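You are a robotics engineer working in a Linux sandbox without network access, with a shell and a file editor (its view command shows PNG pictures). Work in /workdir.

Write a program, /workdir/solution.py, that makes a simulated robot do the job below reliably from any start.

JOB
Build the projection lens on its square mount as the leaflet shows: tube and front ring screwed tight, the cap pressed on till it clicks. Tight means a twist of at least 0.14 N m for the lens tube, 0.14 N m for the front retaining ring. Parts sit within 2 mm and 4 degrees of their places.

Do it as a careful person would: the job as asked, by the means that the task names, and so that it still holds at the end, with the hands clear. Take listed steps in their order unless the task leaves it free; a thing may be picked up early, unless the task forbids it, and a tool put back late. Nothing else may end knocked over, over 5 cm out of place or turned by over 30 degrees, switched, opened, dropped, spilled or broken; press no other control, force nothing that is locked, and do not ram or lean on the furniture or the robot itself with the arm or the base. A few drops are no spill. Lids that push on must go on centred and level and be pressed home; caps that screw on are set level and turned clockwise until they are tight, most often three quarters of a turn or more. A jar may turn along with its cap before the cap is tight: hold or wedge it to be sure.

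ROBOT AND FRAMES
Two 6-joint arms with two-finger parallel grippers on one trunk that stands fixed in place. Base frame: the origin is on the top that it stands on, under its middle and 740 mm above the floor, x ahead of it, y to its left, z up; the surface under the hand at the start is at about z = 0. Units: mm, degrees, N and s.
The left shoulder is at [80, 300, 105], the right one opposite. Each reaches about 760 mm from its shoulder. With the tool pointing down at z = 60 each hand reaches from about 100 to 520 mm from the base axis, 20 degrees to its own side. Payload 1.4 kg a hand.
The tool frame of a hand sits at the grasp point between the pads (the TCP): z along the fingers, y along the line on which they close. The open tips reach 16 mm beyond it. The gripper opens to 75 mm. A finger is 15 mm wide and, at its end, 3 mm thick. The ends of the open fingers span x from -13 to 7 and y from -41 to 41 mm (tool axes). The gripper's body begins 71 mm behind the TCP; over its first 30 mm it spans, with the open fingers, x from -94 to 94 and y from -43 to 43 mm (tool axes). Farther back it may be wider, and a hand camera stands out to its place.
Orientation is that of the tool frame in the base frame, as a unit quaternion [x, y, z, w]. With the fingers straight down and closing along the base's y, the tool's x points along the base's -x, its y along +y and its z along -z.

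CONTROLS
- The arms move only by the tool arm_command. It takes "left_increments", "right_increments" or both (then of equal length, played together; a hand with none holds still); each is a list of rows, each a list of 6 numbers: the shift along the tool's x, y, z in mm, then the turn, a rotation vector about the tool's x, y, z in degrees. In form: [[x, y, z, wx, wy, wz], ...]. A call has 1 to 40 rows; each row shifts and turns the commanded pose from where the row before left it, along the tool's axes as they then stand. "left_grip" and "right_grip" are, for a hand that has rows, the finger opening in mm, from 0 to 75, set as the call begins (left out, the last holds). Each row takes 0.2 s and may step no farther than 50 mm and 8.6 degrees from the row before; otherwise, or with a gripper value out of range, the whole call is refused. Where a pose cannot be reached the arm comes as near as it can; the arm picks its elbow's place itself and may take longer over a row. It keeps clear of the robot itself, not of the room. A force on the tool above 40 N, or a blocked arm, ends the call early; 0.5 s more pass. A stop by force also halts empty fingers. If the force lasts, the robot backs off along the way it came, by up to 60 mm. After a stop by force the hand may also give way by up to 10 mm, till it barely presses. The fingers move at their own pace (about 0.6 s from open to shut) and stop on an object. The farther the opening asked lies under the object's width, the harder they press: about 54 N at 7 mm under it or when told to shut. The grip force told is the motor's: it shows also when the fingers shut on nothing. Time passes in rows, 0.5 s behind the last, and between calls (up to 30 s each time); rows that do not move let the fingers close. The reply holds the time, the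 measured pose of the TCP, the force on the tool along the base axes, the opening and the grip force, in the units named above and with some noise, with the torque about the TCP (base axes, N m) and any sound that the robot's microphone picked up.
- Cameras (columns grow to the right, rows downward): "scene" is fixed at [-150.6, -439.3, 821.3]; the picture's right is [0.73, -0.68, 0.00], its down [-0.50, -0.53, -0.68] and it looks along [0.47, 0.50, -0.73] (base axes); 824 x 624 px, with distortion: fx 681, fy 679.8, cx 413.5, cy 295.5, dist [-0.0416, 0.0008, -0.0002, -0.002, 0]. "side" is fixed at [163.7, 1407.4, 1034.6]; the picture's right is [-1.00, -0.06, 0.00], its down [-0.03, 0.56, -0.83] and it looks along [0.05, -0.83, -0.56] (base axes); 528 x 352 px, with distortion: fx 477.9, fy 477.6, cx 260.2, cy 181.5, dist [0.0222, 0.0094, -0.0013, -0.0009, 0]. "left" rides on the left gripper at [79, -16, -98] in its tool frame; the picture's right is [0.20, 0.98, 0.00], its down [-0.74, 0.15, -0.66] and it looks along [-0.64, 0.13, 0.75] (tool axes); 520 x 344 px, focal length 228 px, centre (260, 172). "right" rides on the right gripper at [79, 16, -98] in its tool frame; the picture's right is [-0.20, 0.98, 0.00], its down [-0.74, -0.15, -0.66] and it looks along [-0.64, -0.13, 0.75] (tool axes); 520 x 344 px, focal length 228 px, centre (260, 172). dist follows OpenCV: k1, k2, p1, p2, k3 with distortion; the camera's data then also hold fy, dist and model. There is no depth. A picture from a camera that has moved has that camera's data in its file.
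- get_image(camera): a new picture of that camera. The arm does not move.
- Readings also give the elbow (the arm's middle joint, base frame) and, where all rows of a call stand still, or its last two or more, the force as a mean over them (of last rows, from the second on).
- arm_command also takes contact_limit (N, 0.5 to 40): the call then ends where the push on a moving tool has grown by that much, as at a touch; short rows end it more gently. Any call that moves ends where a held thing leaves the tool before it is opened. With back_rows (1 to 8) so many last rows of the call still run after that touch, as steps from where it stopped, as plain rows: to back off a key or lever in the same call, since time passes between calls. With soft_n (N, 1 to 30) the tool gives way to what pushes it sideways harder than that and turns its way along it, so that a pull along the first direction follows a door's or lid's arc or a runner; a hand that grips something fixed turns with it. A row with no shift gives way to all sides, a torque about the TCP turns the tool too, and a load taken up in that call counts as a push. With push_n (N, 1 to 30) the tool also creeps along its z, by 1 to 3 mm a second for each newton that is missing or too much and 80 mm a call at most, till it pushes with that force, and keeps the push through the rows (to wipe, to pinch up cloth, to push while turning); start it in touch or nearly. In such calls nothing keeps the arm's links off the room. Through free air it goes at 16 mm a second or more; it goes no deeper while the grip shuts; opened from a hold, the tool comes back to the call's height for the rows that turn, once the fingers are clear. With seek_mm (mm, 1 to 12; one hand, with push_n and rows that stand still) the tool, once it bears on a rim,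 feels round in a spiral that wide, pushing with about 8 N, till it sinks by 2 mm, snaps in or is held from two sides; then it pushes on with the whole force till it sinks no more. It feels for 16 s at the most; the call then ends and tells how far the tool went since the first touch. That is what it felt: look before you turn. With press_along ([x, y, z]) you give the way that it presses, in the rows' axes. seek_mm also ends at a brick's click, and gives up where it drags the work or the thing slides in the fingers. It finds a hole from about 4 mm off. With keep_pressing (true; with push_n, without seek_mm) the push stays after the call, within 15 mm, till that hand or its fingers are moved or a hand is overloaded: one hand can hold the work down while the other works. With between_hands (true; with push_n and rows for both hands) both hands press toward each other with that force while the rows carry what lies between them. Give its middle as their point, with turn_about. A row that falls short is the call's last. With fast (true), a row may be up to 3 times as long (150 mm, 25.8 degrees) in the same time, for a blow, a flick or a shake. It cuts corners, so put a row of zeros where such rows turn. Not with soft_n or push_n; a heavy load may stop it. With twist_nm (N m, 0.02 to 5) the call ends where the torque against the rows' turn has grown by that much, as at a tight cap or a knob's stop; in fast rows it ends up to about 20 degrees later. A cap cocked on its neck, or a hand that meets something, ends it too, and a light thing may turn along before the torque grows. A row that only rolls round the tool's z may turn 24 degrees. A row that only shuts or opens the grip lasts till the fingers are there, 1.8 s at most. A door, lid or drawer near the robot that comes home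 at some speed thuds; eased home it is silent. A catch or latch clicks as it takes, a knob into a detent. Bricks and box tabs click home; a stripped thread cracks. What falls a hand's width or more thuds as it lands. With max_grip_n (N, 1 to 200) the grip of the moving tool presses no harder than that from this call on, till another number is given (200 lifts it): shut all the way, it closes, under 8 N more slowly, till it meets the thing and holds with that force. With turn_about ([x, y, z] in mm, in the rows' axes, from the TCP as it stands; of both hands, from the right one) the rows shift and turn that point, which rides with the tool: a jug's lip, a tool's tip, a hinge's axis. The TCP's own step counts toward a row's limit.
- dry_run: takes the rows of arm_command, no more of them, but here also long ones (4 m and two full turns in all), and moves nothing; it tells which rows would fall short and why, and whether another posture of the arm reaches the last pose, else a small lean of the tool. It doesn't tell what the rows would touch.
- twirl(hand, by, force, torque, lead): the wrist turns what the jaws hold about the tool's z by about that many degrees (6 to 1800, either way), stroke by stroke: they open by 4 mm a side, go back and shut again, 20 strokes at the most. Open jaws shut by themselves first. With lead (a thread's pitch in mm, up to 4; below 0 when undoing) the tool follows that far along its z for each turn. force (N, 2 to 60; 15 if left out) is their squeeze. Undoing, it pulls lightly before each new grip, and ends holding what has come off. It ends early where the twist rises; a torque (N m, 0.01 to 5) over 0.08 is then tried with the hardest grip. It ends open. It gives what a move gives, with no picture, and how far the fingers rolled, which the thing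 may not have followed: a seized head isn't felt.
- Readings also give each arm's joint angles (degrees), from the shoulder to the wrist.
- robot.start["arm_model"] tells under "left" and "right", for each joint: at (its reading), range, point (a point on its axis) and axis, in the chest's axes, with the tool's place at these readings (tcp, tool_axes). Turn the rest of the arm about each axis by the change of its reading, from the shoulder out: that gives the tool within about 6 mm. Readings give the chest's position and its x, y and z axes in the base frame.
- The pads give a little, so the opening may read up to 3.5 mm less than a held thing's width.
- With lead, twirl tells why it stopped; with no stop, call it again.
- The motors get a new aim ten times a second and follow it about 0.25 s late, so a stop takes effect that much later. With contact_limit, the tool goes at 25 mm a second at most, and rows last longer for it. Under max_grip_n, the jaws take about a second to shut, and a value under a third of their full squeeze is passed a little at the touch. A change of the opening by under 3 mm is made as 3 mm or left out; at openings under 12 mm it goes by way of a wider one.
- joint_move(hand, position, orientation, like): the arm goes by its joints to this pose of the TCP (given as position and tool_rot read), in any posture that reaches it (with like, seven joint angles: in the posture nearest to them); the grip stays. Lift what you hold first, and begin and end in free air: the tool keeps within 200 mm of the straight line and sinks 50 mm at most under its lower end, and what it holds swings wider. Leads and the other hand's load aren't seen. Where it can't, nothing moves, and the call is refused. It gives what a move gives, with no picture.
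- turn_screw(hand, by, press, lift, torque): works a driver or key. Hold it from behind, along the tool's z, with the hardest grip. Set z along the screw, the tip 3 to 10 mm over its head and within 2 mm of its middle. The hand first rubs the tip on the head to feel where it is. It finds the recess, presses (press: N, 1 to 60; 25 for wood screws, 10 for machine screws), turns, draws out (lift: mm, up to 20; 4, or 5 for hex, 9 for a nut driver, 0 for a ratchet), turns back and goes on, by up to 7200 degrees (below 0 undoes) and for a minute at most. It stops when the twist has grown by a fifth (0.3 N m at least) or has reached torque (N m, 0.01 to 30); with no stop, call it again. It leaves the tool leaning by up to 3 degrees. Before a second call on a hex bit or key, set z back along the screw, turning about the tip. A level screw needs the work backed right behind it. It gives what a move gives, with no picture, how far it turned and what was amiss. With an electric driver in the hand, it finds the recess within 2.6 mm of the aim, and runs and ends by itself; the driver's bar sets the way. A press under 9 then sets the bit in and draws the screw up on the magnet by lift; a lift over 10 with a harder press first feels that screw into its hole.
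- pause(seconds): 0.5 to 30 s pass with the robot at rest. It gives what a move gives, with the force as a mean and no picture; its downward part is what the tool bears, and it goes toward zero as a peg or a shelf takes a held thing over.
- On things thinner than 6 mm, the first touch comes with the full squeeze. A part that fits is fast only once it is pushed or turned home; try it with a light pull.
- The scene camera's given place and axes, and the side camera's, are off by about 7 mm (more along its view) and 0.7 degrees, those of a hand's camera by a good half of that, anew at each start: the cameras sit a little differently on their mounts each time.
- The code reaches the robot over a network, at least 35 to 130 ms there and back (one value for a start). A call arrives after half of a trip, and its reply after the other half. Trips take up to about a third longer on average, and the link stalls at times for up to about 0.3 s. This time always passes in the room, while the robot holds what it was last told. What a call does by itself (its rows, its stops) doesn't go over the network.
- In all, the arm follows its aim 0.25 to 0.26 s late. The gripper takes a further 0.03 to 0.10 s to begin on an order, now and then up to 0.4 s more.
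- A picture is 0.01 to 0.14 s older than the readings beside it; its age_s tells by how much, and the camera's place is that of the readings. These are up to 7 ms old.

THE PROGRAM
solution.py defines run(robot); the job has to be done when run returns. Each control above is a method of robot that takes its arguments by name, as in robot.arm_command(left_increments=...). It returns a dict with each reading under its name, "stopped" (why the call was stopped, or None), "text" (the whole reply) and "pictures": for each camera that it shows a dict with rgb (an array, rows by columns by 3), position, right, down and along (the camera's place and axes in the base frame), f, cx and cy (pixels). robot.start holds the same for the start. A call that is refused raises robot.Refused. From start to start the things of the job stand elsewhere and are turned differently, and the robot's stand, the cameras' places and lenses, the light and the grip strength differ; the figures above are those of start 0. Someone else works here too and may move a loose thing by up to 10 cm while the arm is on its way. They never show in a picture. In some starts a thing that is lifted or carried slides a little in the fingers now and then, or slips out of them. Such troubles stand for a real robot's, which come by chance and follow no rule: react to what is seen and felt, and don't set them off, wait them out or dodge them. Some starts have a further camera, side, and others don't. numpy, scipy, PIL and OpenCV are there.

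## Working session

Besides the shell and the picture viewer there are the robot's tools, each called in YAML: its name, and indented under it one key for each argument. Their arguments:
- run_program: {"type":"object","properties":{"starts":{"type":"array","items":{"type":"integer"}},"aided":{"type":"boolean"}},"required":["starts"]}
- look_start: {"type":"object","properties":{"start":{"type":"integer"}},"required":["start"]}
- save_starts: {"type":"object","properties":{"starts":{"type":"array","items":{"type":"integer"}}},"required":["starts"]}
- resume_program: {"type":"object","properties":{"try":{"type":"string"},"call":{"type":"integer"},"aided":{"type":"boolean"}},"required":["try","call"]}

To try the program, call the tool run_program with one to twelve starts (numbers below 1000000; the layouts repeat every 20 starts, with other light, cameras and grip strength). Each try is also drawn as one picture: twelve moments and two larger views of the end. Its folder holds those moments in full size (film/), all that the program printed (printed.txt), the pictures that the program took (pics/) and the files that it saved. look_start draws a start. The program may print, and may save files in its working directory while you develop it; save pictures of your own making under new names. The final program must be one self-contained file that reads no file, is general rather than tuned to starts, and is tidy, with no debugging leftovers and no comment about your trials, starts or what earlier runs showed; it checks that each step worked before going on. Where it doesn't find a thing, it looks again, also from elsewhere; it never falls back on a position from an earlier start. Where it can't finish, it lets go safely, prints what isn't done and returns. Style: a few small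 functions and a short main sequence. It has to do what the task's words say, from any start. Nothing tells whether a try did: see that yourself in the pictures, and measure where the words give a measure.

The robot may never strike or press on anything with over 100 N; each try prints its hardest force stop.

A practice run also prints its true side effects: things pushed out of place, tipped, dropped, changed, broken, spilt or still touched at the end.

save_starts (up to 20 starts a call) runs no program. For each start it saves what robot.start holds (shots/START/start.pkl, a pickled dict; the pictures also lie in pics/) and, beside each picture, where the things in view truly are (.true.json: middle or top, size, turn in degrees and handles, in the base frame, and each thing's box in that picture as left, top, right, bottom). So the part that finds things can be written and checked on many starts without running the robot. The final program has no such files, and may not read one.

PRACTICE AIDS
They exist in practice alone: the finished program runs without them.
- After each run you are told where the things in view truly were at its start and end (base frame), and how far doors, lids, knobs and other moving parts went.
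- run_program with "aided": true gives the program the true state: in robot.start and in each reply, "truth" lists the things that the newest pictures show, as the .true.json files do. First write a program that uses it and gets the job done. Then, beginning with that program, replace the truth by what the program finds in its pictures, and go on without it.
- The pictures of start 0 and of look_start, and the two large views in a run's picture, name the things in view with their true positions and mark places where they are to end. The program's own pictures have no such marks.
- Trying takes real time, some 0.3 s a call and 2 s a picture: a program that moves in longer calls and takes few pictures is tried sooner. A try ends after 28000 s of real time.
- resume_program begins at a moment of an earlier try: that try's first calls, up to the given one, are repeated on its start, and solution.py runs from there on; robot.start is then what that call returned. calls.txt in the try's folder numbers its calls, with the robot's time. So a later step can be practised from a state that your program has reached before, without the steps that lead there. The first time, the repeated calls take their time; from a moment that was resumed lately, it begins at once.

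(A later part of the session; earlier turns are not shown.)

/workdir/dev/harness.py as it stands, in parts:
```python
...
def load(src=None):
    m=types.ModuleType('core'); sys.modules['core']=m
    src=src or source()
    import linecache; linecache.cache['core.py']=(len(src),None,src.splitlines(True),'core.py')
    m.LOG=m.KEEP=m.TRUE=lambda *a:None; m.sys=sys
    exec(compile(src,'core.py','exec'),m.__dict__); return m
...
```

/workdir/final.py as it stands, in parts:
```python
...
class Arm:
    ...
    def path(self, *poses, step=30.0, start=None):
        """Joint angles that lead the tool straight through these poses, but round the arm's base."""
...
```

```bash
cd /workdir && cat src/i_build.py
```

```text
# ---------------------------------------------------------------- building

def sight_fixture(bench, view):
    fit = find_fixture(view, bench.mount, 9)
    if fit.match < 0.4:
        raise Trouble("the fixture does not show")
    return fit


def line_up(bench, part):
    """Holds a part just over the lens; gives the fixture's pose as the hand's camera sees it, and the yaw."""
    arm = bench.builder
    for tries, lift in enumerate((max(18, part.play + 5), 10, 10, 10)):
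        yaw = yaw_over_lens(bench, part, arm.load[1])
        if yaw is None:
            break
        over = holding(arm.load[1], bench.mount[0] + (bench.top[2] + lift) * Z, yaw)
        if arm.joints_for(over, 4) is None:
            over = raised(arm, over, over[0][2])
        if norm(flat(arm.pose[0] - over[0])) > 12 or norm(turn_between(arm.pose[1], over[1])) > 8 * DEG:
            travel(bench, arm, over)
        arm.settle(over, 1.5 if tries else 3)
        fit = sight_fixture(bench, look_at_load(arm))
        foot, axes = compose(inverse(fit.pose), compose(arm.pose, arm.load[1]))
        if tries and norm(foot[:2]) < 3.5 and lean(axes) < 4 * DEG:
            LOG('  plate', fit.match, fit.pose[0] - bench.mount[0], 'seen', foot, 'yaw', (yaw - arm.swing(bench.mount[0])) / DEG)
            return fit.pose, yaw
        arm.learn_joints(fit, bench.mount)
    raise Trouble(f"the {part.name} sits badly in the fingers")


def seat(bench, part):
    """Lowers the held part onto the lens and lets it go; where it catches, tries again a little aside."""
    arm = bench.builder
    for aside in (0 * X, X, Y, -X, -Y):
        fixture, yaw = line_up(bench, part)
        spot = (1 if part is TUBE else 0.7) * flat(bench.top) + 1.3 * aside + part.rest * Z
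        goal = holding(arm.load[1], fixture[0] + fixture[1] @ spot, yaw)
        height = arm.descend(goal, press=7, free=4.5)
        LOG('  height', height, arm.pose[0] - goal[0])
        KEEP('down', part, arm, arm.look(), goal)
        LOG('  down', TRUE(part))
        if height < max(7, bench.top[2] - part.rest - 9):
            return let_go(arm, part, part.thickness + 12)
        arm.go(shifted(arm.pose, 14 * Z), step=5)
    raise Trouble(f"the {part.name} does not go down")


def look_at_lens(bench, part):
    """A picture of the lens from over the part that belongs on top, with its pose in the fixture's frame."""
    arm = bench.builder
    bench.top[2] = max(bench.top[2], part.rest + part.height)
    call_on(bench, arm)
    facing = bench.mount[0], pointing_down(arm.swing(bench.mount[0]))
    travel(bench, arm, raised(arm, facing, bench.top[2] + 42), grip=75)
    view = arm.look()
    fixture = sight_fixture(bench, view).pose
    KEEP('after', part, arm, view, fixture)
    return view.moved(compose(inverse(fixture), (view.eye, view.axes)))


def fit_on_lens(view, part, level, spots, tips):
    """The best fit of a part on the lens, from these spots and leaning these ways."""
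    spread = [3, 3, 1, *[0.15 if len(tips) > 1 else 0.005] * 2, 0.001]
    poses = [part.tipped((spot + (level + 12 * norm(tip)) * Z, np.eye(3)), tip, part.height / 2)
             for spot, tip in product(spots, tips)]
    return best(track(view, CloseUp(part), pose, spread, (4, 3, 2, 2, 1.5)) for pose in poses)


def sits_right(bench, view, part, level):
    """Whether a part stands level on the lens with its foot at this height."""
    fit = fit_on_lens(view, part, level, flat(bench.top) + 1.5 * AROUND, [0 * X])
    leaning = fit_on_lens(view, part, level, [flat(bench.top)], 0.2 * AROUND)
    LOG('  after', part.name, fit.match, fit.pose[0] - level * Z, leaning.match, lean(leaning.pose[1]) / DEG, has_wall_colour(view, part, fit.pose), TRUE(part))
    if fit.match < part.fair_match or not has_wall_colour(view, part, fit.pose):
        return False
    if norm(fit.pose[0] - level * Z) > (3.2 if part in CELLS else 5.5):
        return False
    if lean(leaning.pose[1]) > 6 * DEG and leaning.match > fit.match + 0.11:
        return False
    bench.top[:2] = np.clip(fit.pose[0][:2], -2, 2) if part in CELLS else 0
    return True


def track_down(bench, view, part):
    """Finds a part that is not in its place: perched on the lens, or else on the table."""
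    levels = np.arange(part.home + 2, bench.top[2] + 2, 8)[:1 if part in CELLS else None]
    fit = best(fit_on_lens(view, part, level, 6 * AROUND, 0.2 * AROUND) for level in levels)
    LOG('  NOT SEATED', part.name, fit.match, fit.pose[0], lean(fit.pose[1]) / DEG)
    if fit.match < 0.65:
        look_for(bench, [part])
    if part not in bench.seen and fit.match > part.fair_match + 0.04 and has_wall_colour(view, part, fit.pose):
        bench.seen[part] = Fit((bench.mount[0] + part.middle(fit.pose) - part.height / 2 * Z, np.eye(3)), None, 0)


def confirm(bench, part):
    if not sits_right(bench, look_at_lens(bench, part), part, part.home):
        raise Trouble(f"the {part.name} is not in its place")


# ---------------------------------------------------------------- steps

def recover(bench):
    """Sets down whatever a hand still holds, and takes the hands up and away."""
    for arm in bench.arms:
        with suppress(Trouble):
            if arm.load and arm.holds(arm.load[0]):
                part, held = arm.load
                bench.seen[part] = Fit(compose(arm.pose, held), None, 0.0)
                for goal in islice(set_downs(bench, arm, part, held, False), 1):
                    put_down(bench, arm, goal)
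        arm.load = None
        with suppress(Trouble):
            arm.grip(min(arm.width + 14, 75))
            stand_by(arm)
            arm.grip(75)


def insistent(step):
    """Makes a step try again after a trouble."""
    @wraps(step)
    def tries(bench, *arguments):
        for _ in range(3):
            try:
                return step(bench, *arguments)
            except Trouble:
                LOG('TROUBLE', sys.exc_info()[1])
                recover(bench)
        return step(bench, *arguments)
    return tries


@insistent
def get_ready(bench):
    """Finds the fixture, learns the arms' errors on it, and finds the parts."""
    locate_fixture(bench)
    for arm in bench.nearest_arms(bench.mount[0])[::-1]:
        calibrate(bench, arm)
    look_for(bench, PARTS)


@insistent
def take_stock(bench):
    """Looks how far the lens is built, and where the parts are that should be on it."""
    view = look_at_lens(bench, bench.loose[0])
    while True:
        part = bench.loose[0]
        if part not in bench.seen:
            if sits_right(bench, view, part, part.home if part is GRIP else part.rest):
                bench.loose.pop(0)
                break
            track_down(bench, view, part)
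        perched = part in bench.seen and is_on_lens(bench.seen[part].pose)
        if perched or not bench.built or bench.built[-1] not in CELLS:
            break
        bench.loose.insert(0, bench.built[-1])
    bench.top[2] = max([23] + [part.home + part.height for part in bench.built])


def put_on(bench, part):
    """Builds the lens up to this part, making good whatever goes wrong on the way."""
    for _ in range(8):
        try:
            fetch(bench, bench.loose[0])
            seat(bench, bench.loose[0])
        except Trouble:
            LOG('TROUBLE', sys.exc_info()[1])
            KEEP('trouble', bench.loose[0], bench.builder, bench.builder.look(), None)
            LOG('   ', TRUE(bench.loose[0]))
            recover(bench)
        take_stock(bench)
        if part in bench.built:
            return
    raise Trouble(f"the {bench.loose[0].name} could not be put on")


def screw_grasp(bench, part, roll, up=0):
    """The tool's pose round a threaded part, as far down as that has been screwed."""
    level = part.rest + part.height - (8 if part is TUBE else 10) - min(bench.turned[part] / 290, 4)
    axes = pointing_down(bench.builder.swing(bench.mount[0]) + roll * DEG)
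    return bench.mount[0] + (level + up) * Z - axes @ BITE, axes


def stroke(bench, part, idle):
    """Turns a part clockwise by up to half a turn; tells whether it has come tight.

    idle gathers the twist that is read while the thread runs free.
    """
    arm = bench.builder
    arm.settle(screw_grasp(bench, part, 90), 1.5)
    arm.grip(0, 38)
    if not arm.holds(part):
        raise Trouble(f"the fingers did not close on the {part.name}")
    poses = [screw_grasp(bench, part, roll, -2) for roll in range(85, -91, -5)]
    arm.follow([arm.reach(pose) for pose in poses], twist_nm=0.22)
    if not arm.reply["stopped"]:
        idle.append(arm.twist)
    tight = np.median(idle or [0.1]) + TIGHT
    for roll in np.arange(arm.roll(arm.pose) / DEG - 2, -95, -2) if arm.reply["stopped"] else ():
        arm.go(screw_grasp(bench, part, roll, -1))
        LOG('   step', roll, arm.twist)
        if arm.twist > tight:
            break
    bench.turned[part] += 90 - arm.roll(arm.pose) / DEG
    LOG('  stroke', bench.turned[part], arm.twist, arm.width, arm.pose[0] - screw_grasp(bench, part, 0)[0])
    return arm.twist > tight


@insistent
def screw_tight(bench, part):
    """Screws a part on, stroke by stroke, till the twist is well over what is asked."""
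    arm, idle = bench.builder, []
    travel(bench, arm, screw_grasp(bench, part, 90, 25), grip=70)
    for _ in range(12):
        tight = stroke(bench, part, idle)
        arm.ease()
        arm.grip(70)
        if tight:
            break
        arm.go(screw_grasp(bench, part, 90))
    arm.go(raised(arm, arm.pose, arm.pose[0][2] + 35))
    if not tight or bench.turned[part] < 720:
        raise Trouble(f"the {part.name} does not run home on its thread")
    confirm(bench, part)


@insistent
def press_home(bench, part):
    """Presses a part down with the finger tips till it clicks."""
    arm = bench.builder
    axes = pointing_down(arm.swing(bench.mount[0]) + np.pi / 2)
    touch = bench.mount[0] + (part.rest + part.height + FINGER_TIP[2]) * Z, axes
    travel(bench, arm, shifted(touch, 8 * Z), grip=20)
    arm.settle(shifted(touch, 8 * Z), 2)
    for depth in range(0, 80, 4):
        arm.go(shifted(touch, -depth * Z))
        LOG('  press', depth, arm.reply[arm.side + "_force"][2], arm.pose[0] - touch[0])
        if arm.heard_snap or arm.reply[arm.side + "_force"][2] > 35:
            break
    arm.go(raised(arm, touch, touch[0][2] + 25))
    if not arm.heard_snap:
        raise Trouble(f"the {part.name} did not click")
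    confirm(bench, part)


def run(robot):
    bench = Bench(robot)
    LOG('bench', bench)
    steps = [*((put_on, cell) for cell in CELLS), (put_on, TUBE), (screw_tight, TUBE), (put_on, GRIP),
             (put_on, FRONT), (screw_tight, FRONT), (put_on, CAP), (press_home, CAP)]
    try:
        get_ready(bench)
        for step, part in list(steps):
            step(bench, part)
            steps.pop(0)
        print("The lens is built: tube and front ring are tight, and the cap has clicked.")
    except Trouble as trouble:
        undone = ", ".join(f"{step.__name__.replace('_', ' ')} the {part.name}" for step, part in steps)
        print(f"Gave up, since {trouble}. Not done: {undone}.")
    recover(bench)
```

```bash
cd /workdir && cat src/h_moves.py
```

```text
# ---------------------------------------------------------------- planning

def grasps(arm, part, place, pitches, farther=0):
    """Poses of the tool for taking a part, each with its cost."""
    axis = place[1][:, 2]
    point = place[0] + (part.hold + farther) * axis
    if is_lying(place):
        turns = [(heading(axis) + end, spin) for end in (0, np.pi) for spin in (0, -0.3, 0.3)]
    else:
        turns = [(arm.swing(point) + roll * DEG, 0) for roll in range(-105, 106, 15)]
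    for (yaw, spin), pitch, side in product(turns, pitches, (-1, 1) if part.wall else (0,)):
        axes = turn(axis * spin) @ pointing_down(yaw, pitch * DEG)
        bite = point + side * (part.radius - part.wall / 2) * axes[:, 1]
        yield abs(pitch) / 3 + 20 * abs(spin), (bite - axes @ BITE, axes)


def workable(bench, arm, part, options):
    """Of pairs (cost, pose), the poses that the arm reaches with the hand clear, the best first."""
    ranked = []
    for cost, pose in options:
        clear = finger_room(bench, part, pose)
        roll = arm.roll(pose) / DEG
        if clear > 1 and abs(roll) < 125:
            awkward = abs(roll - ROLLS[bench.misses % len(ROLLS)]) / 20
            ranked.append((cost + awkward - min(clear, 14) + bench.intrusion(pose, 75) / 2, pose))
    for _, pose in sorted(ranked, key=lambda pair: pair[0]):
        if can_come_down(arm, part, pose, 4):
            yield pose


def finger_room(bench, part, grasp):
    """How far the hand keeps from other things at a grasp, both open and shut."""
    return min(bench.clearance(grasp, width, part) for width in (part.opening, part.thickness))


def can_come_down(arm, part, grasp, margin):
    """Whether the arm reaches all the way down to a grasp, with a margin in degrees at each joint."""
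    ends = [arm.joints_for(shifted(grasp, up * Z), margin) for up in (hover(part), -4 - margin)]
    return all(joints is not None for joints in ends) and arm.can_take(ends)


def hover(part):
    """How far over its grasp the hand stops to look at a part."""
    return part.height - part.hold + 28


def viewpoint(bench, arm, part, grasp):
    """Where the hand stops to look at a part: over its grasp, and backed off if the camera hangs low."""
    over = shifted(grasp, hover(part) * Z)
    back = shifted(over, -1.2 * hover(part) * flat(grasp[1][:, 2]))
    if grasp[1][2, 0] < 0 and arm.joints_for(back, 4) is not None and bench.clearance(back, 75) > 5:
        return back
    return over


def holding(held, foot, yaw):
    """The tool's pose that stands the held part upright on a point."""
    axis = held[1][:, 2]
    axes = pointing_down(yaw, np.arctan2(axis[0], -axis[2]))
    return foot - axes @ held[0], axes


def yaw_over_lens(bench, part, held):
    """The builder's yaw for bringing a part down on the lens, or None if it can't do so."""
    arm = bench.builder
    for yaw in arm.swing(bench.mount[0]) + np.array([0, 45, -45, 90, -90]) * DEG:
        high, low = (holding(held, bench.mount[0] + level * Z, yaw) for level in (bench.top[2] + 18, part.rest - 8))
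        if arm.joints_for(high, 4) is not None and arm.joints_for(low, 4) is not None:
            return yaw
    return None


def free_spots(bench, part, arms):
    """Open places on the table within easy reach of these arms, the best first."""
    spots = GRID[::10, ::10].reshape(-1, 3)
    room = bench.gaps(spots, part) - part.radius
    cost = (0.04 * norm(spots - bench.seen[part].pose[0], axis=1) - np.minimum(room, 50)
            + np.maximum(spots[:, 0] - bench.mount[0][0] - 60, 0) + 1000 * (room < 20)
            + np.maximum(np.abs(spots[:, 1] - bench.mount[0][1]) - 380, 0))
    for arm in arms:
        cost += 0.5 * np.maximum(np.abs(norm(spots - arm.base, axis=1) - 305) - 65, 0)
    return spots[np.argsort(cost)[:40:3]]


def set_downs(bench, arm, part, held, lying):
    """Poses of the tool for putting a held part where it is easier to take, the best first."""
    spots = free_spots(bench, part, [arm] if lying else [arm, bench.builder])
    rests = [(rank, part.lying(spot, yaw) if lying else (spot, turn(Z * yaw)))
             for rank, spot in enumerate(spots) for yaw in np.arange(0, 360, 20) * DEG]
    for pose in workable(bench, arm, part, [(rank, compose(rest, inverse(held))) for rank, rest in rests]):
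        if not lying or next(workable(bench, arm, part, tipping_grasps(arm, part, compose(pose, held))), None):
            yield pose


def tipping_grasps(arm, part, place):
    """Grasps that lean over a lying part's top so far that it can be stood up."""
    return [(cost, pose) for cost, pose in grasps(arm, part, place, (-50, -47, 41, 44))
            if pose[1][:, 2] @ place[1][:, 2] < 0]


def plans(bench, part):
    """Ways to bring a part on: the arm, its hold, and where it sets it down if not on the lens."""
    place = bench.seen[part].pose
    if not is_lying(place):
        call_on(bench, bench.builder)
        for grasp in workable(bench, bench.builder, part, grasps(bench.builder, part, place, (0, -10, 10))):
            held = compose(inverse(grasp), place)
            if yaw_over_lens(bench, part, held) is not None:
                yield bench.builder, held, None
    for tipping, arm in product((True, False) if is_lying(place) else (False,), bench.nearest_arms(place[0])):
        call_on(bench, arm)
        options = (tipping_grasps(arm, part, place) if tipping else
                   grasps(arm, part, place, (0, -10, 10, -20, 20, -30, 30, 34, 38), 8 * is_lying(place)))
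        for grasp in workable(bench, arm, part, options):
            held = compose(inverse(grasp), place)
            for goal in set_downs(bench, arm, part, held, is_lying(place) and not tipping):
                yield arm, held, goal


# ---------------------------------------------------------------- handling

def approach(bench, part):
    """Brings a hand over a part, wherever it now is, and tells the plan that it is there for."""
    for _ in range(4):
        look_for(bench, [part])
        if part not in bench.seen:
            continue
        place, plan = bench.seen[part].pose, next(plans(bench, part), None)
        if plan is None:
            del bench.seen[part]
            continue
        arm, held, _ = plan
        over = viewpoint(bench, arm, part, compose(place, inverse(held)))
        LOG('plan', part.name, arm.side, place[0], is_lying(place), 'roll', wrap(heading(np.cross(over[1][:, 1], Z)) - arm.swing(over[0])) / DEG, 'lean', 180 - lean(over[1]) / DEG, plan[2] and plan[2][0])
        travel(bench, arm, over, grip=75)
        arm.settle(over, 4)
        if is_on_lens(place) or is_still_there(bench, arm, part, held):
            bench.misses = 0
            return plan
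        bench.misses += part not in bench.seen
    raise Trouble(f"the {part.name} was not found within reach")


def is_still_there(bench, arm, part, held):
    """Looks at a part from close by; tells whether it can be taken as planned."""
    view, place = arm.look(), bench.seen.pop(part).pose
    KEEP('pick', part, arm, view, place)
    bench.notice(view)
    fit = find_part(view, part, [place], 15)
    if fit and (part not in bench.seen or fit.match > bench.seen[part].match - 0.02):
        bench.seen[part] = fit
    if part not in bench.seen:
        LOG('  gone', TRUE(part))
        return False
    now = bench.seen[part].pose
    LOG('  look', bench.seen[part].match, now[0] - place[0], turn_between(place[1], now[1]) / DEG, TRUE(part))
    grasp = compose(now, inverse(held))
    return (norm(now[0] - place[0]) < 20 and norm(turn_between(place[1], now[1])) < 12 * DEG
            and finger_room(bench, part, grasp) > 0 and can_come_down(arm, part, grasp, 1.5))


def pick(bench, arm, part, held):
    place = bench.seen.pop(part).pose
    grasp = compose(place, inverse(held))
    arm.settle(shifted(grasp, (hover(part) - 13) * Z), 2.5, grip=part.opening)
    arm.descend(grasp, step=5)
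    arm.grip(0, 10 if part.wall else 35 if part is TUBE else 20)
    LOG('  grip', arm.width, arm.pose[0] - grasp[0])
    if not arm.holds(part):
        raise Trouble(f"the fingers did not close on the {part.name}")
    place = place[0] + grasp[1][:, 1] * (grasp[1][:, 1] @ (arm.pose[0] - grasp[0])), place[1]
    arm.load = part, compose(inverse(arm.pose), place)
    arm.go(shifted(grasp, 28 * Z))


def look_at_load(arm):
    """Finds how the part sits in the fingers; gives the picture."""
    part, held = arm.load
    if not arm.holds(part):
        raise Trouble(f"the {part.name} has left the fingers")
    view = arm.look()
    KEEP('held', part, arm, view, held)
    near, spread = view.moved(arm.camera), [3, 0.4, 1.5, 0.005, 0.03, 0.001]
    fit = track(near, CloseUp(part), held, spread)
    guesses = [part.tipped(shifted(held, aside * X - down * held[1][:, 2]), tip * Y, part.hold + down)
               for aside, down, tip in product((0, -6, 6), np.arange(-5, part.play, 5), (0, -0.15, 0.15, -0.3, 0.3))]
    slid = max((track(near, CloseUp(part), guess, spread) for guess in guesses),
               key=lambda fit: fit.match - 0.4 * norm(turn_between(held[1], fit.pose[1])))
    if slid.match > fit.match + 0.18:
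        LOG('  SLID', fit.match)
        fit = slid
    LOG('  held', arm.width, fit.match, held[0], fit.pose[0] - held[0], turn_between(held[1], fit.pose[1]) / DEG, TRUE(part))
    if fit.match < 0.33:
        raise Trouble(f"the {part.name} does not show clearly in the fingers")
    arm.load = part, fit.pose
    return view


def let_go(arm, part, opening):
    """Opens the fingers and draws them straight up, clear of the part."""
    arm.grip(opening)
    arm.load = None
    arm.go(raised(arm, arm.pose, arm.pose[0][2] + hover(part)), step=10)


def put_down(bench, arm, goal):
    part, held = arm.load
    travel(bench, arm, shifted(goal, 14 * Z))
    arm.settle(shifted(goal, 14 * Z), 5)
    height = arm.descend(goal, step=4, press=7, free=6)
    bench.seen[part] = Fit(compose(goal, held), None, 0.0)
    let_go(arm, part, part.opening)
    LOG('  put', height, bench.seen[part].pose[0])


def fetch(bench, part):
    """Gets a part into the builder's hand, by way of other places on the table if need be."""
    for _ in range(5):
        arm, held, goal = approach(bench, part)
        pick(bench, arm, part, held)
        if goal is None:
            return
        put_down(bench, arm, goal)
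    raise Trouble(f"the {part.name} could not be brought within reach")
```

```bash
cd /workdir && cat src/d_arm.py && cat src/a_base.py
```

```text
# ---------------------------------------------------------------- arms

class Arm:
    """One arm, moved and read in true poses.

    Its readings are off by a zero error in each joint, and its camera sits a little off its
    stated place. Both are learnt from pictures of the fixture and of the finger tips.
    """

    def __init__(self, robot, side):
        self.robot, self.side = robot, side
        model, chest = robot.start["arm_model"][side], np.array(robot.start["chest position"])
        self.home = np.radians(model["at"])[JOINTS]
        self.limits = np.radians(model["range"])[JOINTS].T
        self.limits[0, 2] = 18 * DEG  # a straighter elbow steers badly
        self.points = np.array(model["point"])[JOINTS] + chest
        self.spins = np.array(model["axis"])[JOINTS]
        self.spins /= norm(self.spins, axis=1, keepdims=True)
        self.tool = (np.array(model["tcp"]) + chest,
                     Rotation.from_matrix(np.array(model["tool_axes"]).T).as_matrix())
        self.base = flat(self.points[0])
        self.errors = np.zeros(12)  # joint zeros, camera turn, base shift
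        self.doubt = np.diag(np.square([1.6 * DEG] * 6 + [0.25 * DEG] * 3 + [15, 15, 1.5]))
        self.load = None  # the part in the hand and its pose in the tool frame
        self.heard_snap = False
        self.take(robot.start)
        self.aim = self.joints.copy()
        self.stated_camera = compose(inverse(self.forward(self.joints)[:2]),
                                     camera_pose(robot.start["pictures"][side]))
        self.camera_shifts = []
        self.learn_camera(robot.start["pictures"][side])

    def forward(self, joints):
        """The tool's pose, and the point and axis of each joint."""
        pose, points, spins = (np.zeros(3), np.eye(3)), [], []
        for point, spin, angle in zip(self.points, self.spins, joints - self.home):
            points.append(pose[0] + pose[1] @ point)
            spins.append(pose[1] @ spin)
            axes = turn(spin * angle)
            pose = compose(pose, (point - axes @ point, axes))
        return *compose(pose, self.tool), np.array(points), np.array(spins)

    def solve(self, pose, joints, rounds=30):
        """The joint angles for a pose, and how far they miss it."""
        for _ in range(rounds):
            place, axes, points, spins = self.forward(joints)
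            miss = np.r_[pose[0] - place, 200 * turn_between(axes, pose[1])]
            if norm(miss) < 0.02:
                break
            slope = np.hstack([np.cross(spins, place - points), 200 * spins])
            step = np.linalg.solve(slope @ slope.T + 20 * np.eye(6), slope @ miss)
            joints = joints + step * min(1, 0.5 / np.abs(step).max())
        return joints, norm(miss)

    def nearest(self, pose, near, margin=1.5):
        """The readings at which the tool truly comes nearest to a pose, and whether it gets there."""
        joints, miss = self.solve((pose[0] - self.errors[9:], pose[1]), near + self.errors[:6])
        joints = joints - self.errors[:6]
        allowed = np.clip(joints, self.limits[0] + margin * DEG, self.limits[1] - margin * DEG)
        return allowed, miss < 0.5 and np.array_equal(allowed, joints)

    def joints_for(self, pose, margin=1.5):
        """The readings at which the tool truly has this pose, or None if it can't get there."""
        near = self.home.copy()
        near[0], near[5] = self.swing(pose[0]) * self.spins[0, 2], self.roll(pose) * self.spins[5, 2]
        joints, reached = self.nearest(pose, near, margin)
        return joints if reached else None

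    def reach(self, pose):
        joints = self.joints_for(pose)
        if joints is None:
            raise Trouble("a pose is out of reach")
        return joints

    def roll(self, pose):
        return wrap(heading(np.cross(pose[1][:, 1], Z)) - self.swing(pose[0]))

    def swing(self, point):
        return heading(point - self.base)

    def pose_at(self, joints):
        place, axes = self.forward(joints + self.errors[:6])[:2]
        return place + self.errors[9:], axes

    @property
    def pose(self):
        return self.pose_at(self.joints)

    @property
    def camera(self):
        """The camera's pose in the tool frame."""
        shift = np.median(self.camera_shifts, 0) if self.camera_shifts else 0
        axes = turn(self.errors[6:9])
        return FINGER_TIP * [1, 0, 1] + axes @ (self.stated_camera[0] + shift - FINGER_TIP * [1, 0, 1]), \
            axes @ self.stated_camera[1]

    @property
    def twist(self):
        return self.reply[self.side + "_torque"][2]

    def holds(self, part):
        return abs(self.width - part.thickness) < 3.5

    def take(self, reply):
        read = (np.array(reply[self.side + "_position"]),
                Rotation.from_quat(reply[self.side + "_tool_rot"]).as_matrix())
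        self.joints = self.solve(read, np.radians(reply[self.side + "_joint angles"])[JOINTS])[0]
        self.width = reply[self.side + "_width"]
        self.reply = reply

    def rows(self, path):
        """The rows that lead the command through a list of joint angles."""
        poses = [self.forward(joints)[:2] for joints in [self.aim, *path]]
        steps = [compose(inverse(a), b) for a, b in zip(poses, poses[1:])]
        return [[*map(float, shift), *map(float, turn_between(np.eye(3), axes) / DEG)]
                for shift, axes in steps]

    def in_short_steps(self, path):
        counts = [int(max(norm(row[:3]) / 45, norm(row[3:]) / 8)) + 1 for row in self.rows(path)]
        return [joints for start, end, count in zip([self.aim, *path], path, counts)
                for joints in np.linspace(start, end, count + 1)[1:]]

    def can_take(self, path):
        """Whether the robot's own body leaves room for these postures."""
        return "every row is in reach" in self.robot.dry_run(**{self.side + "_increments": self.rows(path)})["text"]

    def follow(self, path, grip=None, **options):
        """Plays a path, till its end or till the twist asked for is reached."""
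        path = self.in_short_steps(path)
        if grip is not None:
            options[self.side + "_grip"] = float(grip)
        for first in range(0, len(path), 40):
            piece = path[first:first + 40]
            try:
                self.take(self.robot.arm_command(**{self.side + "_increments": self.rows(piece)}, **options))
            except self.robot.Refused as refusal:
                raise Trouble(f"a move was refused ({refusal})") from refusal
            self.heard_snap |= "snap" in self.reply["text"]
            stopped = self.reply["stopped"]
            self.aim = self.joints.copy() if stopped or "out of reach" in self.reply["text"] else piece[-1]
            if stopped and "torque grew" in stopped:
                return
            if stopped:
                raise Trouble(stopped)

    def path(self, *poses, step=30.0, start=None):
        """Joint angles that lead the tool straight through these poses, but round the arm's base."""
        joints, path = self.aim if start is None else start, []
        for pose in poses:
            last, goal = self.pose_at(joints), self.reach(pose)
            least = min(220, *(norm(flat(end[0] - self.base)) for end in (last, pose)))
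            count = int(max(norm(pose[0] - last[0]) / step, norm(goal - joints) / (7 * DEG))) + 1
            for share in np.arange(1, count + 1) / count:
                place = last[0] + share * (pose[0] - last[0])
                place += flat(place - self.base) * max(0, least / norm(flat(place - self.base)) - 1)
                blend = joints + share * (goal - joints)
                near, axes = self.pose_at(blend)
                path.append(self.nearest((place, turn(Z * (self.swing(place) - self.swing(near))) @ axes), blend)[0])
            joints = goal
        return path

    def go(self, *poses, step=30.0, **options):
        self.follow(self.path(*poses, step=step), **options)

    def start_afresh(self):
        """Counts the next moves from where the tool has come to hang in free air."""
        self.aim = self.joints.copy()

    def shake(self, joints, size=1.0):
        """A dying shake about these joint angles: it leaves no joint held off by friction."""
        return [joints + SHAKE * size * (-1) ** k * (1 - k / 20) for k in range(21)]

    def settle(self, pose, within=1.0, grip=None):
        """Brings the tool to rest at a pose in free air."""
        for _ in range(3):
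            path = self.path(pose)
            self.follow(path + self.shake(path[-1]), grip)
            self.start_afresh()
            if norm((self.pose[0] - pose[0]) * [1, 1, 0.5]) < within:
                break

    def descend(self, pose, step=3.0, press=0.0, free=0.0):
        """Creeps straight down to a pose, steering back onto the line after each step.

        Less than free above the pose, where something may guide it, it steers only when it is
        well off. With press, it leans on what it meets by aiming that much deeper, and eases off
        again. Tells how high it came to rest.
        """
        depth, lead = self.pose[0][2] - pose[0][2], np.zeros(6)
        for _ in range(40):
            height, off = self.pose[0][2] - pose[0][2], norm(flat(self.pose[0] - pose[0]))
            if depth <= -(press or 8) or height - depth > 12 or (not press and height < 0.5):
                break
            if off > 12:
                raise Trouble("the hand is pushed aside")
            if height > free or off > 1.3:
                lead += 0.6 * (self.nearest(shifted(pose, height * Z), self.joints)[0] - self.joints)
            depth -= step if press else min(max(step, height / 2), height)
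            self.follow([np.clip(self.nearest(shifted(pose, depth * Z), self.joints)[0] + lead, *self.limits)])
            LOG('  desc', depth, self.pose[0] - pose[0], turn_between(pose[1], self.pose[1]) / DEG, np.array(self.reply[self.side + '_force']))
        height = self.pose[0][2] - pose[0][2]
        if press:
            self.ease()
        return height

    def ease(self):
        """Takes the strain off whatever the tool leans on."""
        self.follow([self.joints.copy()])

    def grip(self, width, force=None):
        options = {} if force is None else {"max_grip_n": force}
        self.follow([self.aim], width, **options)

    def look(self):
        picture = self.robot.get_image(camera=self.side)["pictures"][self.side]
        if self.width > 45:
            self.learn_camera(picture)
        return View(picture, compose(self.pose, self.camera))

    def learn_camera(self, picture):
        """Finds the camera's place on the hand from where it sees the two finger tips."""
        view = View(picture, self.stated_camera)
        tips = np.array([(FINGER_TIP + Y * self.width / 2) * [1, way, 1] for way in (1, -1)])
        seen = [finger_tip(view, pixel) for pixel in view.project(tips)]
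        if seen[0] is None or seen[1] is None:
            return
        shift = np.zeros(3)
        for _ in range(4):
            pixels = view.project(tips - shift)
            slope = np.stack([(view.project(tips - shift - axis) - pixels).ravel() for axis in (X, Y, Z)], 1)
            miss = (seen - pixels).ravel()
            shift = shift + np.linalg.lstsq(slope, miss, rcond=None)[0]
        if norm(miss) < 2.2 and norm(shift) < 30:
            self.camera_shifts.append(shift)

    def learn_joints(self, fit, mount):
        """Corrects the arm's errors so that the fixture is seen where it stands."""
        place, axes, points, spins = self.forward(self.joints + self.errors[:6])
        points, spins = np.vstack([points, [place] * 3]) + self.errors[9:], np.vstack([spins, axes.T])
        slope = np.hstack([np.vstack([np.cross(spins, fit.pose[0] - points).T, spins.T]), np.eye(6, 3)])
        miss = np.r_[mount[0] - fit.pose[0], turn_between(fit.pose[1], mount[1])]
        noise = (np.linalg.inv(fit.information + 1e-6 * np.eye(6))
                 + np.diag(np.square([1.0] * 3 + [0.2 * DEG] * 3)))
        gain = self.doubt @ slope.T @ np.linalg.inv(slope @ self.doubt @ slope.T + noise)
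        self.errors = self.errors + gain @ miss
        self.doubt = self.doubt - gain @ slope @ self.doubt


"""Builds the projection lens on its square mount, step by step as the leaflet shows.

All lengths are in mm. A pose is a pair (position, rotation matrix) in the base frame. The pose
of a part is the middle of its foot, with its own z along its axis.
"""
from contextlib import suppress
from copy import copy
from dataclasses import dataclass
from functools import wraps
from itertools import chain, islice, product

import cv2
import numpy as np
from scipy.spatial.transform import Rotation

X, Y, Z = np.eye(3)
DEG = np.pi / 180
norm = np.linalg.norm


class Trouble(Exception):
    """A step did not work."""


def turn(vector):
    return cv2.Rodrigues(np.asarray(vector, float))[0]


def turn_between(start, end):
    return Rotation.from_matrix(end @ start.T).as_rotvec()


def heading(vector):
    return np.arctan2(vector[1], vector[0])


def wrap(angle):
    return (angle + np.pi) % (2 * np.pi) - np.pi


def flat(vector):
    return vector * [1, 1, 0]


def pointing_down(yaw, pitch=0.0):
    """Tool axes with the camera looking toward yaw; a positive pitch lifts the camera."""
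    return turn(Z * yaw) @ np.diag([-1.0, 1.0, -1.0]) @ turn(Y * pitch)


def lean(axes):
    return np.arccos(np.clip(axes[2, 2], -1, 1))


def shifted(pose, shift):
    return pose[0] + shift, pose[1]


def compose(outer, inner):
    return outer[0] + outer[1] @ inner[0], outer[1] @ inner[1]


def inverse(pose):
    return -pose[1].T @ pose[0], pose[1].T
```

```bash
cd /workdir && ls runs/035_start34 | head -20 && sed -n 352,364p runs/035_start34/calls.txt | cut -c1-700
```

```text
calls.txt
core.py
data.pkl
film
film.png
log.txt
pics
printed.txt
solution.py
352 665.0 s arm_command
353 665.8 s arm_command
354 666.6 s arm_command
355 668.4 s arm_command
356 669.4 s arm_command
357 675.1 s arm_command
358 680.1 s arm_command
359 681.0 s arm_command
360 681.1 s get_image
361 681.9 s arm_command
362 682.7 s arm_command
363 682.9 s dry_run
364 686.1 s arm_command
```

```bash
cd /workdir && grep -v -e '   step' -e desc runs/035_start34/log.txt | sed -n '/tube/,$p' | head -60 | cut -c1-260; cat dev/harness.py | head -90
```

```text
[344 p94 645s] plan lens tube right [ 345.04 -385.51   18.48] True roll 83.15 lean 41.0 [150.21 -63.29  35.23]
[344 p94 645s]   travel right 100 [ 355.32 -351.21   88.62]
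[347 p95 656s]   look 0.76 [ 2.2  -1.58  3.64] [-0.02  0.01  0.14] T[  34.  -386.    -8.5] 94 74.0
[355 p95 668s]   grip 41.4 [-0.61 -0.28 -1.7 ]
[356 p95 669s]   travel right 79 [150.21 -63.29  49.23]
[359 p95 681s] STOPPED stopped in row 2 (right hand): the force on the tool passed its limit at 68 N (the readings are from after the stop) (hand on the robot's body); the commanded pose is now the measured one
[359 p95 681s] TEXT ['stops so far: 1, the hardest at 68 N', "stopped in row 2 (right hand): the force on the tool passed its limit at 68 N (the readings are from after the stop) (hand on the robot's body); the commanded pose is now the measured one"]
[359 p95 681s] TROUBLE stopped in row 2 (right hand): the force on the tool passed its limit at 68 N (the readings are from after the stop) (hand on the robot's body); the commanded pose is now the measured one
[360 p96 681s]     T[-184.  -111.    27.5] 7 -115.0
[361 p96 682s] TEXT ['stops so far: 1, the hardest at 68 N']
[362 p96 683s] TEXT ['stops so far: 1, the hardest at 68 N']
[363 p96 683s]   travel right 163 [151.07 -61.79  48.91]
[364 p96 686s] TEXT ['stops so far: 1, the hardest at 68 N']
[365 p96 691s] TEXT ['stops so far: 1, the hardest at 68 N']
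[366 p96 696s] TEXT ['stops so far: 1, the hardest at 68 N']
[367 p96 697s] TEXT ['stops so far: 1, the hardest at 68 N']
[368 p96 698s] TEXT ['stops so far: 1, the hardest at 68 N']
[369 p96 698s] TEXT ['stops so far: 1, the hardest at 68 N']
[370 p96 699s] TEXT ['stops so far: 1, the hardest at 68 N']
[371 p96 700s] TEXT ['stops so far: 1, the hardest at 68 N']
[372 p96 701s] TEXT ['stops so far: 1, the hardest at 68 N']
[373 p96 702s] TEXT ['stops so far: 1, the hardest at 68 N']
[374 p96 703s] TEXT ['stops so far: 1, the hardest at 68 N']
[375 p96 705s] TEXT ['stops so far: 1, the hardest at 68 N']
[375 p96 705s]   put 1.95 [155. -55.   0.]
[376 p96 706s] TEXT ['stops so far: 1, the hardest at 68 N']
[377 p96 710s] TEXT ['stops so far: 1, the hardest at 68 N']
[378 p96 711s] TEXT ['stops so far: 1, the hardest at 68 N']
[378 p96 711s]   travel left 100 [329.1   35.21 124.5 ]
[379 p96 714s] TEXT ['stops so far: 1, the hardest at 68 N']
[380 p97 714s]   after red lens cell 0.82 [-1.03  1.16  0.72] 0.84 2.94 True T[-1.  1. 64.] 0 58.0
[387 p97 714s] plan lens tube left [155. -55.   0.] False roll 0.0 lean 10.0 None
[387 p97 714s]   travel left 100 [151.07 -40.31 102.82]
[388 p97 718s] TEXT ['stops so far: 1, the hardest at 68 N']
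[389 p97 723s] TEXT ['stops so far: 1, the hardest at 68 N']
[390 p98 723s]   look 0.99 [ 0.13 -7.11  1.16] [-0.07  0.19 -0.16] T[-174.   -96.     0.5] 0 -117.0
[392 p98 730s] TEXT ['stops so far: 1, the hardest at 68 N']
[393 p98 731s] TEXT ['stops so far: 1, the hardest at 68 N']
[394 p98 731s] TEXT ['stops so far: 1, the hardest at 68 N']
[395 p98 732s] TEXT ['stops so far: 1, the hardest at 68 N']
[396 p98 733s] TEXT ['stops so far: 1, the hardest at 68 N']
[397 p98 734s] TEXT ['stops so far: 1, the hardest at 68 N']
[398 p98 736s] TEXT ['stops so far: 1, the hardest at 68 N']
[398 p98 736s]   grip 41.4 [-0.18  0.48 -3.58]
[399 p98 737s] TEXT ['stops so far: 1, the hardest at 68 N']
[399 p98 737s]   travel left 163 [327.25  37.03 158.74]
[400 p98 740s] TEXT ['stops so far: 1, the hardest at 68 N']
[401 p98 745s] TEXT ['stops so far: 1, the hardest at 68 N']
[402 p98 750s] TEXT ['stops so far: 1, the hardest at 68 N']
[403 p99 750s]   held 41.0 0.61 [ 3.54 -0.   36.16] [ 0.26  0.3  -2.17] [ 0.07 -0.76 -0.  ] T[ -1.    0.  122.5] 0 -84.0
[404 p99 757s] TEXT ['stops so far: 1, the hardest at 68 N']
[405 p99 762s] TEXT ['stops so far: 1, the hardest at 68 N']
[406 p100 762s]   held 41.0 0.66 [ 3.8   0.3  33.99] [-0.17  0.04 -0.05] [-0.05 -0.57  0.  ] T[-1.   0.  86.5] 1 -83.0
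[406 p100 762s]   plate 0.8 [ 0.62 -0.19  0.05] seen [-0.86  0.28 87.9 ] yaw 0.0
[407 p100 764s] TEXT ['stops so far: 1, the hardest at 68 N']
[408 p100 765s] TEXT ['stops so far: 1, the hardest at 68 N']
[409 p100 766s] TEXT ['stops so far: 1, the hardest at 68 N']
[410 p100 766s] TEXT ['stops so far: 1, the hardest at 68 N']
[411 p100 767s] TEXT ['stops so far: 1, the hardest at 68 N']
[412 p100 768s] TEXT ['stops so far: 1, the hardest at 68 N']
"""dev only: loads src/*.py as one module, records calls, pictures and truth"""
import glob,pickle,types,sys,time,traceback,numpy as np
np.set_printoptions(suppress=True,linewidth=170,precision=2)
def source(): return ''.join(open(f).read() for f in sorted(glob.glob('/workdir/src/*.py')))
def load(src=None):
    m=types.ModuleType('core'); sys.modules['core']=m
    src=src or source()
    import linecache; linecache.cache['core.py']=(len(src),None,src.splitlines(True),'core.py')
    m.LOG=m.KEEP=m.TRUE=lambda *a:None; m.sys=sys
    exec(compile(src,'core.py','exec'),m.__dict__); return m
class Rec:
    def __init__(s,robot):
        s.robot=robot;s.start=robot.start;s.Refused=robot.Refused;s.n=0;s.npic=0;s.t=0
        s.truth={t['name']:t for t in robot.start.get('truth',[])}
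        s.f=open('log.txt','w',buffering=1); s.data=[]
    def log(s,*a): print(f'[{s.n} p{s.npic} {s.t:.0f}s]',*[np.round(x,2) if isinstance(x,(np.ndarray,float)) else x for x in a],file=s.f)
    def __getattr__(s,k):
        fn=getattr(s.robot,k)
        def call(**a):
            r=fn(**a); s.n+=1; s.t=r.get('t',s.t)
            if k=='get_image': s.npic+=1; s.lastpic=r['pictures'][a['camera']]
            for t in r.get('truth',[]): s.truth[t['name']]=t
            if r.get('stopped') and k!='dry_run': s.log('STOPPED',r['stopped'])
            extra=[l for l in r['text'].split('\n') if not l.startswith(('t:','left_','right_','chest','left joints','right joints','taken'))]
            if extra and k not in('dry_run','get_image'): s.log('TEXT',extra)
            return r
        return call
    def save(s): pickle.dump(dict(data=s.data,start=s.start),open('data.pkl','wb'))
def resumed(C,robot,start):
    """a Bench for a resumed try"""
    rb=Rec(robot); now=robot.start; rb.start=pickle.load(open(f'/workdir/shots/{start}/start.pkl','rb'))
    B=C.Bench(rb)
    for A in B.arms: A.take(now); A.aim=A.joints.copy()
    return rb,B

def hook(C,robot,quiet=('  desc',)):
    """wires the dev hooks; gives the recording robot"""
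    rb=Rec(robot); T=rb.truth
    def LOG(*a):
        if a[0]=='bench': rb.bench=a[1]
        elif a[0] not in quiet: rb.log(*a)
    def TRUE(P):
        if P.name not in T or 'square lens mount' not in T: return ''
        t=T[P.name]; m=np.array(T['square lens mount']['centre'])*[1,1,0]
        return f"T{np.array(t['centre'])-m-[0,0,P.height/2]} {t['tilt']} {t['yaw']}"
    def KEEP(tag,part,arm,view,extra):
        rb.data.append(dict(tag=tag,part=part.name,side=arm.side,pic=rb.lastpic,eye=(view.eye,view.axes),extra=extra,truth=dict(T),pose=arm.pose,camera=arm.camera,width=arm.width,mount=rb.bench.mount,n=rb.n,npic=rb.npic))
    C.LOG,C.TRUE,C.KEEP=LOG,TRUE,KEEP
    return rb
```

View /workdir/runs/035_start34/film.png

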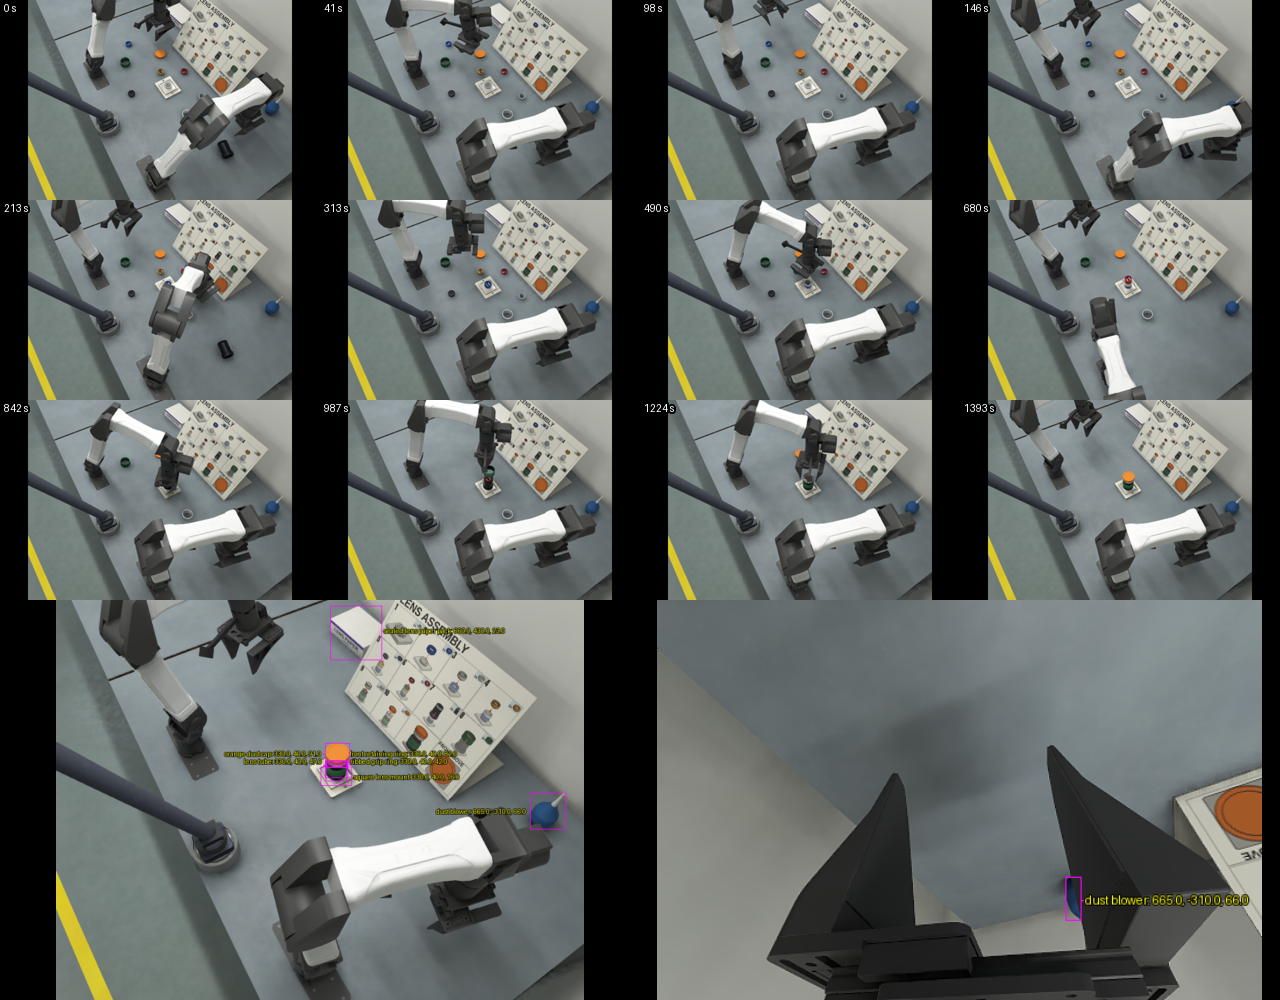

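```bash
cd /workdir && ls runs/035_start34/film; ls runs/035_start34/pics | sed -n 95,100p; cat > /tmp/p34.py <<'E'
import sys,pickle,numpy as np
sys.path.insert(0,'/workdir/dev')
import harness
C=harness.load()
d=pickle.load(open('/workdir/runs/035_start34/data.pkl','rb'))
class R: pass
r=R(); r.start=d['start']
A=C.Arm(r,'right')
for k in d['data']:
    if k['tag']=='trouble':
        print(k['side'],k['n'],k['pose'])
print(A.base, np.degrees(A.limits), A.points)
print(d['start']['arm_model']['right'])
E
python3 /tmp/p34.py
```

```text
00_0s.png
01_41s.png
02_98s.png
03_146s.png
04_213s.png
05_313s.png
06_490s.png
07_680s.png
08_842s.png
09_987s.png
10_1224s.png
11_1393s.png
143_right.json
143_right.png
147_left.json
147_left.png
149_left.json
149_left.png
left 360 (array([252.09, 352.08, 162.07]), array([[-0.96, -0.27,  0.12],
       [-0.27,  0.96,  0.02],
       [-0.12, -0.01, -0.99]]))
[  60. -300.    0.] [[-148.  -88.   18.  -88.    2. -118.]
 [ 173.  118.  175.   88.  178.  118.]] [[  60.  -300.    64.1]
 [  80.  -299.8  105. ]
 [ 196.6 -298.6  341.9]
 [ 448.3 -296.1  358.5]
 [ 485.7 -295.7  283.4]
 [ 445.2 -295.9  249.2]]
{'at': [0.57, 26.21, 0.0, 73.79, 81.63, 89.53, 0.58], 'range': [[-148.0, 173.0], [-88.0, 118.0], [0.0, 0.0], [2.0, 175.0], [-88.0, 88.0], [2.0, 178.0], [-118.0, 118.0]], 'point': [[60.0, -300.0, -40.9], [80.0, -299.8, 0.0], [80.0, -299.8, 0.0], [196.6, -298.6, 236.9], [448.3, -296.1, 253.5], [485.7, -295.7, 178.4], [445.2, -295.9, 144.2]], 'axis': [[0.0, 0.0, 1.0], [-0.01, 1.0, 0.0], [0.0, 0.0, 0.0], [-0.01, 1.0, 0.0], [-0.01, 1.0, 0.0], [-0.9995, -0.01, 0.0284], [-0.0285, 0.008, -0.9996]], 'slides': [False, False, False, False, False, False, False], 'tcp': [397.4, -294.8, 14.5], 'tool_axes': [[-0.9996, 0.0002, 0.0285], [0.0004, 1.0, 0.008], [-0.0285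, 0.008, -0.9996]]}
```

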